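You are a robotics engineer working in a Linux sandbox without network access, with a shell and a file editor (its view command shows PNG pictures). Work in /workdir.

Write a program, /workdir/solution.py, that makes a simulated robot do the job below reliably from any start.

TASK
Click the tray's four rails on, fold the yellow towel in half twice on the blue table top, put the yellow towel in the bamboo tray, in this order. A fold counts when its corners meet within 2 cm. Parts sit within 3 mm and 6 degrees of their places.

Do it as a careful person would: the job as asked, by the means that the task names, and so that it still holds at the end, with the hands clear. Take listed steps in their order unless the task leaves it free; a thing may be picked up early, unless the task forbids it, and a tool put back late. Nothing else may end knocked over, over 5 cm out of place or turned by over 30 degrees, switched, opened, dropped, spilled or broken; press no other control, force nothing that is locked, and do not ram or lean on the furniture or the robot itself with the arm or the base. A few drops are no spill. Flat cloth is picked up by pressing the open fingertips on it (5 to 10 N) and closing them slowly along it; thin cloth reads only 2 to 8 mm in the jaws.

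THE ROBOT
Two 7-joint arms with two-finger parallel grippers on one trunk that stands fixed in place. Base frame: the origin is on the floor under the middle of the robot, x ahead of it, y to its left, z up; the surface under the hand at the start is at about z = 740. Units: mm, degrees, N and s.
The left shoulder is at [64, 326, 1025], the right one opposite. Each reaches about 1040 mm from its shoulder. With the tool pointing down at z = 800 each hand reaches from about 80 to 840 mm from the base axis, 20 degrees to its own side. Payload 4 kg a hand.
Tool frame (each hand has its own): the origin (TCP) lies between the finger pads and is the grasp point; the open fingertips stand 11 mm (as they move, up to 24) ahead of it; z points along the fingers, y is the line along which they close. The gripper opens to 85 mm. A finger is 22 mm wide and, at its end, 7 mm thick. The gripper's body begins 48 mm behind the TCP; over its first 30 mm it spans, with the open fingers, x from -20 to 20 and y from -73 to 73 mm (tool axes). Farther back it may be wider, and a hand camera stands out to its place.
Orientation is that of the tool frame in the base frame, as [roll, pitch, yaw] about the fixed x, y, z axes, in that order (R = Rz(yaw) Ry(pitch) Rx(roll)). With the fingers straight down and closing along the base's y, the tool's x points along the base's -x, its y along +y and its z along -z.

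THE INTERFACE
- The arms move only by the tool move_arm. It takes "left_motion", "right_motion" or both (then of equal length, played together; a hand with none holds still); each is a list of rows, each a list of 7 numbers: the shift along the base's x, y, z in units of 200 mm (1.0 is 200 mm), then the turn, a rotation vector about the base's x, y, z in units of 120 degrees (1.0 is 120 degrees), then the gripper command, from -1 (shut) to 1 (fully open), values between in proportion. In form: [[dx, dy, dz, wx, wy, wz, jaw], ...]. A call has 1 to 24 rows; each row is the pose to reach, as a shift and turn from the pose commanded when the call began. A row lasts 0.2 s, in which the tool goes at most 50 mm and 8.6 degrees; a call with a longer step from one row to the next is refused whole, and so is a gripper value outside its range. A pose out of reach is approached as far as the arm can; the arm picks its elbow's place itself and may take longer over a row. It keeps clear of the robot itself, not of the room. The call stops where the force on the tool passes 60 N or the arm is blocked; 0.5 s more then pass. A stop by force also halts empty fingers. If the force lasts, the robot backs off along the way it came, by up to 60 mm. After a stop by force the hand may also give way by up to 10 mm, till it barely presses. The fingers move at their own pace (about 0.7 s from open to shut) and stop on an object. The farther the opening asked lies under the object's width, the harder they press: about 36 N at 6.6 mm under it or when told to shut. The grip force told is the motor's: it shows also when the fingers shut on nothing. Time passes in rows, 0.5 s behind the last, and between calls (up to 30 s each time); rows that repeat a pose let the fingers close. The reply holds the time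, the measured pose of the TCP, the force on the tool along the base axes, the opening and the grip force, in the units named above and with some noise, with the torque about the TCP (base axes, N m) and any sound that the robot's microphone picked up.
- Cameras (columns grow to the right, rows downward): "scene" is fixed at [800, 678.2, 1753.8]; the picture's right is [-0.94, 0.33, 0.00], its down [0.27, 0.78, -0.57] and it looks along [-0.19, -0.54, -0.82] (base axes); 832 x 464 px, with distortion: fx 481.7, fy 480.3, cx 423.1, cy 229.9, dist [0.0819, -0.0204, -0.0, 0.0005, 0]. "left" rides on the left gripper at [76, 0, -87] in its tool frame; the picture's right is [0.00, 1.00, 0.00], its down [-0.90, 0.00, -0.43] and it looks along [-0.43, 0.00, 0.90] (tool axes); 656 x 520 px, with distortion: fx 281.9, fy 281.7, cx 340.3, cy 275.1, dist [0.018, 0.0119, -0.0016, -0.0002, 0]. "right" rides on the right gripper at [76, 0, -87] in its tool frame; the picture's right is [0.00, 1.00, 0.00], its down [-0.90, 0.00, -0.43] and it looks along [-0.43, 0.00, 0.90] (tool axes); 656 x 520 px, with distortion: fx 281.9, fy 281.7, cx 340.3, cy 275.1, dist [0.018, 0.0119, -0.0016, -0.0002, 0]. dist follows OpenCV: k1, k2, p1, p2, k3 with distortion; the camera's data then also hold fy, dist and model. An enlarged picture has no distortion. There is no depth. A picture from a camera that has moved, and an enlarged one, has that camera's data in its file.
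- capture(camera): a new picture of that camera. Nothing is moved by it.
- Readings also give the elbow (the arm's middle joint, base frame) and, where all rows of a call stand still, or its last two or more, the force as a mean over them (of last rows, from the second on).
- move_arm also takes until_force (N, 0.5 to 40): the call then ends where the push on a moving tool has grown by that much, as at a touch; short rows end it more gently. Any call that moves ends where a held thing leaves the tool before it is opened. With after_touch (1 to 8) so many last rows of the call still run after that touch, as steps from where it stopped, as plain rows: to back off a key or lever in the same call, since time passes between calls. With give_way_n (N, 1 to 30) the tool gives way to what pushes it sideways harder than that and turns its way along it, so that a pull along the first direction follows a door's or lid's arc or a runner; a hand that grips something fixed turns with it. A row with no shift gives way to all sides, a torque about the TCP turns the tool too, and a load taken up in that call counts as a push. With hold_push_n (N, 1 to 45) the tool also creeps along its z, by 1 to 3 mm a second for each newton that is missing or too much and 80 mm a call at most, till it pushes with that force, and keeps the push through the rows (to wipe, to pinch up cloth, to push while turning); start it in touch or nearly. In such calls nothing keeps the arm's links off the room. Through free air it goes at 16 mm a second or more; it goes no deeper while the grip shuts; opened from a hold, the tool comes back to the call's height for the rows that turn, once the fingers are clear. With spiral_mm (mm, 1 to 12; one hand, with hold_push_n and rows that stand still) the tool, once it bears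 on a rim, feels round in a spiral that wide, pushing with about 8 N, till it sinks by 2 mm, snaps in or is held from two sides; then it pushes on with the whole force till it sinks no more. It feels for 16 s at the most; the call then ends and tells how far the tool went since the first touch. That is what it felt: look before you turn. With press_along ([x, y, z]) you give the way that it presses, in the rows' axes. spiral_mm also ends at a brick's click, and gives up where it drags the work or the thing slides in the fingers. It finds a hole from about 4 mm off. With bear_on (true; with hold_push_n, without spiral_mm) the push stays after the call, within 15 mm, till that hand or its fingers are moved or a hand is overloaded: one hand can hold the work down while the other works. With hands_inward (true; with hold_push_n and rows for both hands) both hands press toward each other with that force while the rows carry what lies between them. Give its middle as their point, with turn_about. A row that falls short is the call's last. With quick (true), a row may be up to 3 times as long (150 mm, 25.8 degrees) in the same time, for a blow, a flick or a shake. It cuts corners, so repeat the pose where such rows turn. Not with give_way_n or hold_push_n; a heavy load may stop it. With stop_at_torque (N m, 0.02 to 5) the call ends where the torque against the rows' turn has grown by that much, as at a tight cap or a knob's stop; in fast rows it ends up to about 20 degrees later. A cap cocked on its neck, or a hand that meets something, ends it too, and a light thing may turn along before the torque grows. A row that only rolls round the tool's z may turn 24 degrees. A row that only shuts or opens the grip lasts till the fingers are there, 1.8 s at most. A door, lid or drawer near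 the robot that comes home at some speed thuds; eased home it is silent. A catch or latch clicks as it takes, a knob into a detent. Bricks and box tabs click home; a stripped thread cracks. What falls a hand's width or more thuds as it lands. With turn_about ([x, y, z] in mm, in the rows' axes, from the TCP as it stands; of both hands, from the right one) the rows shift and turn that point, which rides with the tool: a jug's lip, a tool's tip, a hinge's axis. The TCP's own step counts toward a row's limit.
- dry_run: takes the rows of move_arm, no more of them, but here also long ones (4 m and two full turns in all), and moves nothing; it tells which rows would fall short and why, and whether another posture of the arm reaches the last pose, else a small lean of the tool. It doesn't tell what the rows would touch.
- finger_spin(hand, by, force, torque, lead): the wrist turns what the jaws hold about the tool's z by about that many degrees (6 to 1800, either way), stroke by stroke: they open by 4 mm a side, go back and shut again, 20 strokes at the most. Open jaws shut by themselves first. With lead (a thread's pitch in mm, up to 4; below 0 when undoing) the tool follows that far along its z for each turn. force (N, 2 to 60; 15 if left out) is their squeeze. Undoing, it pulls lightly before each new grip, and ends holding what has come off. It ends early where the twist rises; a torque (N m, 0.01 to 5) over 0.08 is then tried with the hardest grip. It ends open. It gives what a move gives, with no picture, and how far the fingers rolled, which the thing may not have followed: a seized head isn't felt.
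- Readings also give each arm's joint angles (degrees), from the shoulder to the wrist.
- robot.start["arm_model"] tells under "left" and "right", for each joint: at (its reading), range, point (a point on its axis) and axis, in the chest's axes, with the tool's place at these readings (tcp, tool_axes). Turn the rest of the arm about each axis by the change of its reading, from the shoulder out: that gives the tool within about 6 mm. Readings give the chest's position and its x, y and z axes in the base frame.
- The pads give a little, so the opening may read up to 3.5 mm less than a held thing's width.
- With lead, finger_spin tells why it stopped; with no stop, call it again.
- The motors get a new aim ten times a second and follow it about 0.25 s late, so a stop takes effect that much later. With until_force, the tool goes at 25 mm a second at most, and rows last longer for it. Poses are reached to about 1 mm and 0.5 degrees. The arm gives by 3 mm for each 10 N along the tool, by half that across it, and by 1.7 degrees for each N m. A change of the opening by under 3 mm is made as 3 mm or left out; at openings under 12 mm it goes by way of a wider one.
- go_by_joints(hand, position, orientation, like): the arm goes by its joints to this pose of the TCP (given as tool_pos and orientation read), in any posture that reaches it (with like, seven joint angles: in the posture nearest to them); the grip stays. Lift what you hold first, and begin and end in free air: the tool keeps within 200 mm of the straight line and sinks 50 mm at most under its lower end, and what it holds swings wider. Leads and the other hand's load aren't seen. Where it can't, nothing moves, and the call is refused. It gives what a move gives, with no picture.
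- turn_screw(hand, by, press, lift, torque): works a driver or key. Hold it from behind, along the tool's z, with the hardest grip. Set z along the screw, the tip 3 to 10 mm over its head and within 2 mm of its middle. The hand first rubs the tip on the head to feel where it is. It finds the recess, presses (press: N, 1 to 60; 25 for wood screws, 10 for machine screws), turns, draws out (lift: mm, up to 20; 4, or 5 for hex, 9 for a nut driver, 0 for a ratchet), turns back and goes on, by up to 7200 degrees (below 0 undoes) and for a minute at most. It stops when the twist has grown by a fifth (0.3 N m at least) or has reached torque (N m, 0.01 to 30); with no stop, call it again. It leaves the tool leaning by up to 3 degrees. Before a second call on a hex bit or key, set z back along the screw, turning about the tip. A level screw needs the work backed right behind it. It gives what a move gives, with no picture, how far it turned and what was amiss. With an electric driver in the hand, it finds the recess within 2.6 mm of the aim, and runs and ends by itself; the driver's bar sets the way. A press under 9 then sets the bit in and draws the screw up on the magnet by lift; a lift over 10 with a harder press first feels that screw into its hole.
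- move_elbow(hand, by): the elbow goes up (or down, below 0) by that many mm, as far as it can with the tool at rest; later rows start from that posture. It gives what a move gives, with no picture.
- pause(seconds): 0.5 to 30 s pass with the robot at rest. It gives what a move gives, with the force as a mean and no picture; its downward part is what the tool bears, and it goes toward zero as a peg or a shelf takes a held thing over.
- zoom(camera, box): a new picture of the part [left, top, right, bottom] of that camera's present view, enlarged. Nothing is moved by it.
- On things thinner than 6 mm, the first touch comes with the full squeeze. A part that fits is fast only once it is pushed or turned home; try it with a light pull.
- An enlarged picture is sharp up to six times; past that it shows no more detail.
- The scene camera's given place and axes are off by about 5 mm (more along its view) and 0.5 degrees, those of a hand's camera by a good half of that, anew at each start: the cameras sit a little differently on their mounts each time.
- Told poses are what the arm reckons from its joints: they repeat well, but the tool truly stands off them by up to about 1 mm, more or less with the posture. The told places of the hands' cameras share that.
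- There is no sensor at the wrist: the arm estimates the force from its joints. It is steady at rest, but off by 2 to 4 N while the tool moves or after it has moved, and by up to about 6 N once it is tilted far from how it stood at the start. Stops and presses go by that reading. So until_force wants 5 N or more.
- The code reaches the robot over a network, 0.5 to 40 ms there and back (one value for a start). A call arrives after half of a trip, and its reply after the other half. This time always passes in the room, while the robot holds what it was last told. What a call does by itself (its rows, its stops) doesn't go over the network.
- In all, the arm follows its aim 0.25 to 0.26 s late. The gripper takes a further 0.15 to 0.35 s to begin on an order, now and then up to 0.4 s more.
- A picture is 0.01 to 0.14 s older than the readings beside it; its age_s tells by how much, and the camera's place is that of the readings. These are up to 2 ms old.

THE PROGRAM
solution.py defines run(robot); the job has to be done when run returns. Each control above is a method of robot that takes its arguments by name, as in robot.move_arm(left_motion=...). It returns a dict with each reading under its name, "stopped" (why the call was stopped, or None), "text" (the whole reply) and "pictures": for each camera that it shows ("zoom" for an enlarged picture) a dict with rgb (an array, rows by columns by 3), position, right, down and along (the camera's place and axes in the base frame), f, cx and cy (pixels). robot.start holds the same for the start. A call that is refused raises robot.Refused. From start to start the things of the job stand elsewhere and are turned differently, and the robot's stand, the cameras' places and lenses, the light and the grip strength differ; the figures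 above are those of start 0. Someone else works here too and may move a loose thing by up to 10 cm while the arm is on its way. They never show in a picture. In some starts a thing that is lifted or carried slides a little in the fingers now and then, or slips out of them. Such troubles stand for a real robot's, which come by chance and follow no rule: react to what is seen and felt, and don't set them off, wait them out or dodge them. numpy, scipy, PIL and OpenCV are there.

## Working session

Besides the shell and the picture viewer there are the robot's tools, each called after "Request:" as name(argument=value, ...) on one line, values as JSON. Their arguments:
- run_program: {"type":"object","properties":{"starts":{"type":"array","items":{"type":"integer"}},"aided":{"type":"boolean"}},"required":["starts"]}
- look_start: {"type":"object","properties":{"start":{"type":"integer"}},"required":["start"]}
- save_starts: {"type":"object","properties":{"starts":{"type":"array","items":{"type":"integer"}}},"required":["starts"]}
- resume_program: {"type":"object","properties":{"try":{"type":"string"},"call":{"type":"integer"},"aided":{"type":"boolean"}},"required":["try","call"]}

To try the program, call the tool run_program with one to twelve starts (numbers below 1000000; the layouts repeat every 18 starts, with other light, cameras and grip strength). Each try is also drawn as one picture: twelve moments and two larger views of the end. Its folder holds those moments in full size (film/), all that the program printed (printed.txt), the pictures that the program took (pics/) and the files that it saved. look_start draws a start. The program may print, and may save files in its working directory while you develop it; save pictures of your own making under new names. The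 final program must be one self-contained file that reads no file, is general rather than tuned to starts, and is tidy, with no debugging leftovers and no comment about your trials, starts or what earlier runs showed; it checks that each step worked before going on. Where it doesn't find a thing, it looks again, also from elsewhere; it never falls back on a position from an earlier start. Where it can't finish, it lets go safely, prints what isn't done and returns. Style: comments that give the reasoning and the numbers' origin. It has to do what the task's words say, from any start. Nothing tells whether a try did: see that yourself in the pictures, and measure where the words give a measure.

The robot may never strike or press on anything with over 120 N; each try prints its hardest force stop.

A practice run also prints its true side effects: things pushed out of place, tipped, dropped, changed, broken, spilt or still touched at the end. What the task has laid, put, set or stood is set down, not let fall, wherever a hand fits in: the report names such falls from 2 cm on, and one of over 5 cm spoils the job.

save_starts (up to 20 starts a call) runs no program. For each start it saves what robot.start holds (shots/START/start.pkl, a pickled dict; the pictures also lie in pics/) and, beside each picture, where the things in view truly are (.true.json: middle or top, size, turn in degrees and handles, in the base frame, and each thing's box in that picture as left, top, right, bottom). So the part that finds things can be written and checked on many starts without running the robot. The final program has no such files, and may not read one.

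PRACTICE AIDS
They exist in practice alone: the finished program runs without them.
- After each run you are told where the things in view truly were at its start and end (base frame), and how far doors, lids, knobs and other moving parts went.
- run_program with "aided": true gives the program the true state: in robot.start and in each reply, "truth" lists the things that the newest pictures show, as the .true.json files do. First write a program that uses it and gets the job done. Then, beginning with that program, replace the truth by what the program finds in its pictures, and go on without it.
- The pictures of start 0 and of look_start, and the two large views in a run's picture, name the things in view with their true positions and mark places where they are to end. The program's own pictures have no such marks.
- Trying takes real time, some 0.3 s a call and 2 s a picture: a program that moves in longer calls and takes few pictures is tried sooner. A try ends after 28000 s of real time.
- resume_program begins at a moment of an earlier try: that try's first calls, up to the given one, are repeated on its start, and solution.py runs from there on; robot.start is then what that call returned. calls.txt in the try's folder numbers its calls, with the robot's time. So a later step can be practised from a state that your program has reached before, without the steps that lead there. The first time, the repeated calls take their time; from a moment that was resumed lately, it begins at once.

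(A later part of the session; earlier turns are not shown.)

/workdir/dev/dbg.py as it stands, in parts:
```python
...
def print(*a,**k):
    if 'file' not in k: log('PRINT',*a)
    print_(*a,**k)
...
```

```bash
cd /workdir; for r in 052 053 054 055 056 057 058 059 060; do echo "== $r $(ls -d runs/${r}_* )"; grep -v "see \|reset\|tips\|pressed\|^$" runs/${r}_*/log.txt | cut -c1-175 | head -22; done
```

```text
== 052 runs/052_start71
[1 310s] start [[387,308,741],[391,-143,741],[702,-145,741],[700,308,741]] (451 311 453 313 552 547) 0.97 747
[2 310s] == {'span': 30, 'tail': 14, 'pic': 1}
[8 320s]  pinched [[-15,20,1],[-17,22,1]] w 2.90 1.20 top 15
[12 324s]  down [[-59,0,3],[-72,-2,23]] w 2.90 0.80 top 23
[16 326s]  open [[-61,-2,5],[-82,-2,28]] w 29.6 30.0 top 29
[22 330s] FLIP [[-56,-2,5],[-62,-2,27]] w 85.2 85.2 top 27
[32 337s]  pinched [[-16,19,1],[-17,21,1]] w 2.30 2.90 top 22
[41 358s] RELAY [[53,1,1],[59,4,1]] w 84.8 85.2 top 23
[41 358s]     [[453,307,741],[459,-146,741],[649,-145,741],[646,307,741]] (453 190 452 193 493 490) 0.78 763
[43 358s] == {'span': 24, 'tail': 8, 'pic': 1}
[49 365s]  pinched [[-6,20,1],[-15,18,1]] w 0.00 8.80 top 22
[52 365s]   STOP stopped in row 3 (right hand): the held thing left the tool None
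[52 366s] FAILED Traceback (most recent call last):
  File "solution.py", line 1497, in run
    log('==',v); flip(A,**v); zoom(A,(500,y,745),260)
                 ~~~~^^^^^^^
  File "solution.py", line 1472, in flip
    go(A,[S(r*.8,r*.85),S(r*1.2,r*.85),S(2*r,zend+8),S(2*r,zend)],step=15)
    ~~^^^^^^^^^^^^^^^^^^^^^^^^^^^^^^^^^^^^^^^^^^^^^^^^^^^^^^^^^^^^^^^^^^^^
  File "solution.py", line 1449, in go
    def go(A,sts,**k): A.move(**{h:[s[h] for s in sts] for h in sts[0]},**k)
                       ~~~~~~^^^^^^^^^^^^^^^^^^^^^^^^^^^^^^^^^^^^^^^^^^^^^^^
== 053 runs/053_start71
[5 318s] < press_down None [670.7  79.6] [419.2  80. ]
[7 323s]   pinched [[-160,-209,1],[-154,205,1],[156,207,1],[155,-209,1]] (414 310 416 315 522 517) w 2.00 2.00 z 1 18
[22 348s] [319.7 230.9 319.7 229.9] [9.7 4.5 2.8 9.7]
[22 348s] == -95 {'span': 66}
[33 368s]   up [[593,-79,741],[586,-84,773],[755,53,742],[750,54,741]] (33 220 5 206 209 217) 0.43 829
[33 368s]   w (4.40 4.40 4.40) F [-1.3  0.9 -3.1] 735.2
[38 378s]   after [[541,-142,741],[559,-128,742],[763,76,742],[757,77,741]] (23 288 6 308 311 285) 0.49 763
[38 378s] == 95 {'span': 34}
[49 389s]   up [[557,-137,741],[577,-123,742],[776,92,742],[769,93,741]] (24 293 7 313 317 289) 0.50 762
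[49 389s]   w (0.00 0.00 0.00) F [ 0.5  1.3 -2.6] 744.1
[54 396s]   after [[559,-136,741],[579,-122,742],[774,91,742],[768,91,741]] (24 289 6 309 313 285) 0.49 762
[54 396s] == -30 {'span': 50, 'push': 4}
[65 413s]   up [[615,-110,741],[631,-93,748],[766,58,742],[762,61,741]] (24 203 5 225 226 202) 0.43 820
[65 413s]   w (4.80 4.40 4.40) F [ 0.9  0.1 -1.8] 738.5
[70 421s]   after [[576,-136,741],[597,-123,741],[777,83,742],[773,85,741]] (25 274 5 296 297 272) 0.48 764
[70 421s] == 35 {'span': 50, 'push': 12}
[81 433s]   up [[606,-128,741],[630,-110,743],[752,31,774],[757,40,748]] (30 189 28 226 218 197) 0.42 826
[81 433s]   w (7.50 4.00 4.00) F [ 0.7  0.2 -3.6] 738.2
[86 440s]   after [[602,-129,741],[625,-113,741],[723,26,743],[743,15,742]] (28 170 23 202 197 174) 0.42 770
== 054 runs/054_start71
[2 310s] start [[387,308,1],[391,-143,1],[702,-145,1],[700,308,1]] (451 311 453 313 552 547) w 84.8 85.2 top 7
[12 323s]  pinched [[391,309,1],[394,-143,1],[663,-141,1],[657,300,3]] (452 269 441 266 526 515) w 2.90 6.00 top 20
[14 326s]  top [[389,308,1],[393,-141,1],[523,-141,101],[518,302,111]] (449 164 443 170 479 473) w 2.90 2.90 top 126
[18 330s]  down [[391,308,1],[378,-138,0],[392,-140,2],[387,301,9]] (446 14 441 11 448 439) w 2.90 2.90 top 27
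[24 334s] FLIP [[386,311,2],[375,-135,1],[404,-133,5],[379,309,12]] (446 29 443 12 444 444) w 85.2 85.2 top 25
[40 349s]  pinched [[385,309,2],[382,-90,5],[415,-91,40],[378,307,12]] (399 48 401 12 403 397) w 85.2 4.00 top 41
[43 354s]  top [[385,309,2],[386,110,171],[419,110,206],[378,307,12]] (261 48 280 12 287 253) w 85.2 4.00 top 207
[45 354s]   REACH (left_joint angles: [-3.2, 7.2, 10.1, 103.8, -1.5, 69.2, 13.7] right_joint angles: [51.8, 73.6, -47.6, 29.1, 45.5, 84.4, -72.8] right hand out of reach, appr
[45 361s] FAILED Traceback (most recent call last):
  File "solution.py", line 1486, in run
    c=flip(A,{'right':c[near[1],:2]+20*e},{'right':c[near[0],:2]+20*e},d,{'right':0},depth=45,margin=14,lean=3,push=12)
  File "solution.py", line 1471, in flip
    go(A,[S(.5-.5*np.cos(a),r*arc*np.sin(a)) for a in np.radians((115,145))]+[S(1,zend+12),S(1,zend)],step=15); show(A,' down',0)
    ~~^^^^^^^^^^^^^^^^^^^^^^^^^^^^^^^^^^^^^^^^^^^^^^^^^^^^^^^^^^^^^^^^^^^^^^^^^^^^^^^^^^^^^^^^^^^^^^^^^^^^^^^^
  File "solution.py", line 1448, in go
    def go(A,sts,**k): A.move(**{h:[s[h] for s in sts] for h in sts[0]},**k)
                       ~~~~~~^^^^^^^^^^^^^^^^^^^^^^^^^^^^^^^^^^^^^^^^^^^^^^^
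  File "solution.py", line 310, in move
    raise Mishap("a pose was out of reach")
<run_path>.Mishap: a pose was out of reach
== 055 runs/055_start71
[5 318s] < press_down None [676.   78.5] [413.1  80.3]
[21 354s] [319.3 230.2 320.  229.8] [8.9 4.5 3.6 8.9] [[ 582.3 -114.9]
 [ 788.5  129. ]
 [ 612.7  277.6]
 [ 406.4   33. ]]
[22 354s] FOLD1 [[575,-111,1],[584,-106,2],[785,130,2],[780,128,1]] (10 310 5 315 320 305) w 85.2 85.2 top 16
[33 369s]  pinched [[599,-83,1],[601,-86,19],[780,132,2],[776,130,1]] (18 283 5 277 281 279) w 7.50 10.8 top 21
[35 374s]  up [[538,124,162],[666,-3,321],[654,5,19],[610,38,1]] (240 302 58 196 219 327) w 5.60 10.8 top 326
[37 378s]  swung [[372,161,154],[366,-24,320],[366,-13,16],[370,37,1]] (249 304 52 197 222 325) w 5.20 10.8 top 321
[40 384s]  laid [[533,139,8],[601,-23,146],[404,-15,4],[374,63,18]] (223 243 85 177 201 274) w 5.20 10.8 top 146
[45 389s]  down [[500,169,3],[388,30,24],[449,-13,4],[387,52,7]] (180 77 90 163 189 28) w 5.20 10.8 top 37
[45 389s]    tip [392.3  37.5 746.2]
[51 394s] SFOLD [[503,168,3],[365,34,1],[450,-13,4],[390,54,4]] (192 97 90 161 189 32) w 85.2 85.2 top 36
[55 397s] [246.7 156.8 288.1 186.8] [12.1 12.1 64.9 64.9]
[67 409s]  pinched [[497,174,15],[361,35,1],[458,-14,2],[387,55,2]] (195 109 99 163 192 33) w 6.80 3.20 top 41
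[69 412s]  up [[442,134,166],[411,-2,23],[413,-55,114],[428,17,23]] (200 105 117 185 198 25) w 4.00 3.20 top 197
[73 417s]  down [[603,130,8],[458,-4,1],[551,-60,1],[488,13,2]] (198 109 96 164 197 34) w 3.60 3.20 top 42
[77 421s] STOW [[604,137,3],[467,-15,1],[562,-65,1],[493,6,2]] (205 107 99 172 206 33) w 85.2 85.2 top 33
[83 426s] [247.3 144.3 211.7 200.9] [19.5 11.8 11.8 35.1]
== 056 runs/056_start71
[5 318s] < press_down None [676.   78.6] [413.   80.4]
[21 355s] [321.2 230.8 319.2 229.3] [7.7 5.6 3.9 7.7] [[ 582.  -115.6]
 [ 789.5  129.6]
 [ 612.4  277.5]
 [ 407.3   33. ]]
[22 355s] FOLD1 [[576,-112,1],[585,-105,2],[785,131,2],[781,128,1]] (11 309 5 316 321 304) w 85.2 85.2 top 15
[28 368s]  pinched [[572,-110,1],[580,-104,2],[785,131,2],[780,128,1]] (10 312 6 316 322 306) w 7.20 85.2 top 20
[32 375s]  ready [[555,-110,1],[562,-104,3],[773,125,2],[768,122,1]] (9 311 6 315 321 306) w 6.40 50.1 top 84
[39 380s]  slid [[581,-89,1],[582,-86,9],[770,123,2],[765,121,1]] (9 281 5 279 284 276) w 6.00 31.6 top 84
[43 383s]  shut [[552,-101,1],[555,-99,4],[770,123,2],[765,121,1]] (5 309 5 308 313 304) w 6.00 0.00 top 84
[44 383s]    tip [585.  -90.3 760.2]
[46 388s]  up [[498,112,165],[494,107,170],[634,107,1],[625,103,1]] (8 219 10 208 213 214) w 6.00 0.00 top 331
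[48 392s]  swung [[415,181,150],[398,180,155],[526,93,1],[519,100,1]] (18 218 10 199 206 212) w 4.80 0.00 top 320
[53 398s]  laid [[567,173,17],[563,156,24],[527,92,3],[520,100,1]] (19 76 11 88 91 74) w 4.80 0.00 top 127
[58 404s]  down [[560,224,4],[567,209,14],[546,98,2],[537,103,1]] (19 114 10 123 127 111) w 4.80 0.00 top 55
[58 404s]    tip [545.1 110.1 753.6]
[62 405s]   REACH (left_joint angles: [14.0, 45.4, 17.6, 91.9, -17.5, 45.4, -78.6] right_joint angles: [102.2, 80.3, 63.7, 99.3, -34.8, 7.7, -142.2] right hand out of reach, a
[62 406s] FAILED Traceback (most recent call last):
  File "solution.py", line 1537, in run
    sfold2(A,S); A.towel=np.array([580,80.])
    ~~~~~~^^^^^
  File "solution.py", line 1531, in sfold2
== 057 runs/057_start71
[5 318s] < press_down None [676.   78.6] [413.   80.4]
[21 352s] [320.1 229.4 318.9 229.3] [6.8 4.4 2.8 6.8] [[564.7 -82. ]
 [792.4 142.9]
 [630.  305. ]
 [403.2  80.8]]
[22 352s] FOLD1 [[560,-79,1],[569,-72,2],[788,144,3],[784,142,1]] (11 308 5 315 319 303) w 85.2 85.2 top 14
[27 363s]  pinched [[556,-78,1],[565,-71,2],[787,145,3],[783,143,1]] (11 310 5 317 321 305) w 6.80 85.2 top 19
[31 370s]  ready [[551,-73,1],[559,-66,3],[787,144,3],[783,142,1]] (11 310 5 316 321 306) w 6.00 70.5 top 69
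[39 375s]  slid [[560,-74,23],[565,-68,20],[787,144,3],[783,142,1]] (8 307 5 311 315 303) w 6.00 52.0 top 69
[43 378s]  shut [[556,-75,33],[559,-70,30],[784,138,3],[780,136,1]] (7 308 5 309 313 304) w 6.00 2.30 top 69
[44 378s]    tip [572.  -55.3 757.1]
[44 378s]   bite 26.4 2.03
[46 383s]  up [[652,20,357],[653,22,349],[671,14,35],[671,6,43]] (8 315 11 315 323 307) w 6.00 2.30 top 357
[48 386s]  swung [[516,-122,347],[517,-120,339],[545,-120,25],[544,-129,33]] (8 315 12 315 323 307) w 6.00 2.30 top 347
[53 392s]  laid [[697,58,153],[698,60,145],[575,-94,2],[565,-101,1]] (8 244 12 257 247 254) w 6.00 2.30 top 153
[57 397s]  down [[572,-97,31],[576,-92,28],[565,-103,2],[554,-108,1]] (7 30 12 37 30 38) w 6.00 2.30 top 31
[57 397s]    tip [588.3 -77.7 755.5]
[62 401s] SFOLD [[555,-109,2],[569,-98,6],[565,-103,1],[554,-108,1]] (18 8 12 2 12 19) w 22.0 22.4 top 22
[65 409s] [233.  161.9 229.8 172. ] [5.4 4.6 5.4 5.4]
[79 426s]  pinched [[557,-107,2],[571,-96,6],[566,-100,1],[556,-106,1]] (18 8 12 2 11 19) w 3.20 6.00 top 33
[81 431s]  up [[448,-19,30],[441,-27,50],[446,-16,17],[450,-29,29]] (23 35 18 10 13 23) w 3.20 5.60 top 192
[85 435s]  down [[494,-22,4],[513,-29,6],[495,-24,1],[500,-33,1]] (20 19 10 13 4 14) w 3.20 5.60 top 33
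== 058 runs/058_start71
[2 310s] FLAT [[-315,455,1],[-311,4,1],[0,2,1],[-2,455,1]] (451 311 453 313 552 547) w 84.8 85.2 top 7
[6 318s] < press_down None [677.3  79.1] [412.9  80.4]
[23 353s] FOLD1 [[-1,7,1],[10,5,2],[319,4,2],[315,7,1]] (11 309 5 316 320 305) w 85.2 85.2 top 16
[29 361s]    F (([0.7 3.1 3.6] [-5.7 -5.7] 741.9))
[31 362s] out P1 [[-11,8,1],[-1,7,2],[309,-3,2],[304,0,1]] (10 311 6 315 321 306) w 85.2 0.00 top 15
[35 367s]    F (([-1.7  2.2  7.3] [ 6.6 -5.1] 741.7))
[37 368s] hem out P1 [[-13,-1,1],[-2,-1,2],[308,-4,2],[303,-2,1]] (11 310 5 316 321 305) w 85.2 0.00 top 15
[41 373s]    F (([ 2.6 -2.1  3.7] [-6.   7.2] 741.6))
[43 374s] hem in P1 [[-12,6,1],[-3,5,2],[308,-5,2],[302,-2,1]] (9 311 6 314 320 305) w 85.2 0.00 top 15
[54 388s]  pinched [[-2,8,1],[8,7,2],[319,4,2],[314,6,1]] (10 311 6 316 321 306) w 8.10 85.2 top 19
[56 390s]   REACH (left_joint angles: [43.9, 37.8, 15.4, 101.4, -11.3, 41.6, -156.3] right_joint angles: [1.2, 39.4, -29.3, 144.9, -175.3, 50.2, 115.9] right hand out of reach
[56 396s] FAILED Traceback (most recent call last):
  File "solution.py", line 1585, in run
    sfold3(A,S); A.towel=np.array([560,60.])
    ~~~~~~^^^^^
  File "solution.py", line 1553, in sfold3
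    A.move(right=B(s0-40*d,70,80)); A.move(right=B(s0-25*d,70))
    ~~~~~~^^^^^^^^^^^^^^^^^^^^^^^^
  File "solution.py", line 310, in move
    raise Mishap("a pose was out of reach")
<run_path>.Mishap: a pose was out of reach
== 059 runs/059_start71
[24 336s] < unroll None side 2 [3.1 3.7 9.  9. ] [450.5 310.6 455.  317. ]
[43 363s]   STOP stopped in row 8 (left hand): the arm was blocked (hand on the other arm) None
[43 365s] FAILED Traceback (most recent call last):
  File "solution.py", line 1614, in run
    towel_stage(A)
    ~~~~~~~~~~~^^^
  File "solution.py", line 1608, in towel_stage
    C,S=spread(A); log('SPREAD',S.lengths,S.faults,S.skew)
        ~~~~~~^^^
  File "solution.py", line 1267, in spread
    cloth = see_towel(bench)
  File "solution.py", line 1569, in see_towel
  File "solution.py", line 1135, in see_towel
    view = bench.look_at("right", xy, distance)
  File "solution.py", line 373, in look_at
    self.go_empty(**{OTHER[hand]: aside(OTHER[hand]), hand: viewing(hand, at(xy, TABLE_Z), heading, distance)})
    ~~~~~~~~~~~~~^^^^^^^^^^^^^^^^^^^^^^^^^^^^^^^^^^^^^^^^^^^^^^^^^^^^^^^^^^^^^^^^^^^^^^^^^^^^^^^^^^^^^^^^^^^^^^
  File "solution.py", line 351, in go_empty
    self.move(**goals)
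    ~~~~~~~~~^^^^^^^^^
  File "solution.py", line 315, in move
    raise Mishap(reply["stopped"].split(";")[0])
== 060 runs/060_start71
[22 338s] SPREAD [451.9 312.7 454.7 316.8] [3.2 3.2 7.9 7.9] 2.35
[24 341s]   REACH (left_joint angles: [5.0, 53.4, 1.2, 61.2, -3.3, 65.4, -3.2] right_joint angles: [53.9, 52.3, 9.1, 42.0, -6.4, 87.2, -47.6] right hand out of reach, approach
[24 342s] FAILED Traceback (most recent call last):
  File "solution.py", line 1616, in run
    towel_stage(A)
    ~~~~~~~~~~~^^^
  File "solution.py", line 1611, in towel_stage
    fold_stage(A,S)
    ~~~~~~~~~~^^^^^
  File "solution.py", line 1595, in fold_stage
    first_fold(A,S)
    ~~~~~~~~~~^^^^^
  File "solution.py", line 1405, in first_fold
    corners = pinch_edge(bench, holds, {"left": far, "right": near}, heading, inward)
  File "solution.py", line 1593, in pinch_edge
    r=_pe(b,*a); show(b,'  pinched'); log('   corners',list(r.values())); return r
  File "solution.py", line 1331, in pinch_edge
    hover(bench, {h: astride(h, holds[h], corners[h], heading, inward) for h in holds}, 70)
    ~~~~~^^^^^^^^^^^^^^^^^^^^^^^^^^^^^^^^^^^^^^^^^^^^^^^^^^^^^^^^^^^^^^^^^^^^^^^^^^^^^^^^^^
  File "solution.py", line 1152, in hover
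    bench.go_empty(30, **{h: changed(poses[h], shift=height * UP) if h in poses else aside(h) for h in HANDS})
    ~~~~~~~~~~~~~~^^^^^^^^^^^^^^^^^^^^^^^^^^^^^^^^^^^^^^^^^^^^^^^^^^^^^^^^^^^^^^^^^^^^^^^^^^^^^^^^^^^^^^^^^^^^
```

```bash
cd /workdir/dev; sed -n '/^def abreast/,/^# --.*spreading/p' old/towelwork_crease.py | head -90; python3 -c "
import pickle; d=pickle.load(open('layouts.pkl','rb')); print(type(d), str(d)[:600])"
```

```text
def abreast(middle, heading, gap, z, lean=(0.0, 0.0), opening=0.0):
    """Both hands with their fingertips that far apart; heading leads from the right hand to the left."""
    return {h: reaching(h, at(middle + SIDE[h] * way(heading) * gap / 2, z), heading, np.asarray(lean, float), opening)
            for h in HANDS}


def press_down(bench, cloth, poses):
    """Set the fingertips on the cloth with 7 N, after a last look that it still lies as it did."""
    bench.go_empty(30, **{h: changed(poses[h], shift=(0, 0, 110)) if h in poses else aside(h) for h in HANDS})
    if cloth.has_moved(bench.look(max(poses))):
        raise Mishap("the towel has been moved")
    bench.move(**poses)
    bench.move(**{h: bench.q[h] for h in poses}, rest=6, hold_push_n=7, press_along=DOWN)


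def carry(bench, stations, step=22.0):
    """Take the held cloth through these poses of the hands, and make sure that it is still held."""
    bench.move(**{h: [s[h] for s in stations] for h in stations[0]}, step=step)
    if min(bench.width(h) for h in stations[0]) < 0.8:
        raise Mishap("the cloth slipped from the fingers")


def swing_round(start, end, gap):
    """Stations from one (middle, heading, z) to another that keep the cloth between the hands taut."""
    return [abreast(*(np.add(a, np.subtract(b, a) * t) for a, b in zip(start[:2], end[:2])), gap, start[2] + t * (end[2] - start[2]))
            for t in np.linspace(0, 1, 2 + int(abs(end[1] - start[1]) / 15))]


def pinch(bench, cloth, middle, heading, gap, span, creep=(0.0, 0.0)):
    """Press the open fingertips on the cloth and shut them along it. With creep, a level direction,
    the hands move so that the finger on that side stands still."""
    press_down(bench, cloth, abreast(middle, heading, gap, TABLE_Z + 12, opening=span))
    bench.move(**{h: [changed(bench.q[h], opening=w, shift=at(creep, 0) * (span - w) / 2)
                      for w in np.linspace(span - 4, 0, int(span / 5))] for h in HANDS}, rest=2, hold_push_n=7)
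    if min(bench.width(h) for h in HANDS) < 0.8:
        unpinch(bench, span, creep)
        raise Mishap("the fingers missed the cloth")


def unpinch(bench, span, creep=(0.0, 0.0)):
    """The pinch in reverse: the pressed fingertips draw the ridge flat as they open."""
    bench.move(**{h: bench.q[h] for h in HANDS}, rest=6, hold_push_n=5)
    bench.move(**{h: [changed(bench.q[h], opening=w, shift=at(creep, 0) * (bench.width(h) - w) / 2)
                      for w in np.linspace(8, span, int(span / 5))] for h in HANDS}, rest=2, hold_push_n=5)


def let_go(bench):
    low = [h for h in HANDS if bench.q[h][2] < CARRY_Z or bench.q[h][6] < 30]
    if low:
        bench.move(**{h: changed(bench.q[h], opening=max(bench.q[h][6], 50)) for h in low})
        for hand in low:
            bench.lift(hand, CARRY_Z + 40)


# ---------------------------------------------------------------- spreading the towel
<class 'dict'> {0: ([670.0, 35.0], [610.0, -247.0], 133.0), 1: ([621.0, -15.0], [571.0, -422.0], -16.0), 2: (None, [657.0, -403.0], -31.0), 3: ([621.0, -115.0], [583.0, -395.0], -64.0), 4: (None, [512.0, -312.0], 3.0), 5: ([571.0, -65.0], [506.0, -350.0], 103.0), 6: ([620.0, -15.0], [626.0, -293.0], -28.0), 7: ([670.0, -65.0], [660.0, -311.0], 83.0), 8: ([621.0, -115.0], [572.0, -396.0], -126.0), 9: ([571.0, -65.0], [503.0, -351.0], 10.0), 10: (None, [428.0, -419.0], 112.0), 11: ([571.0, -165.0], [520.0, -415.0], -2.0), 12: ([621.0, -115.0], [557.0, -399.0], 103.0), 13: ([571.0, -65.0], [532.0, -330.0], -119
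```

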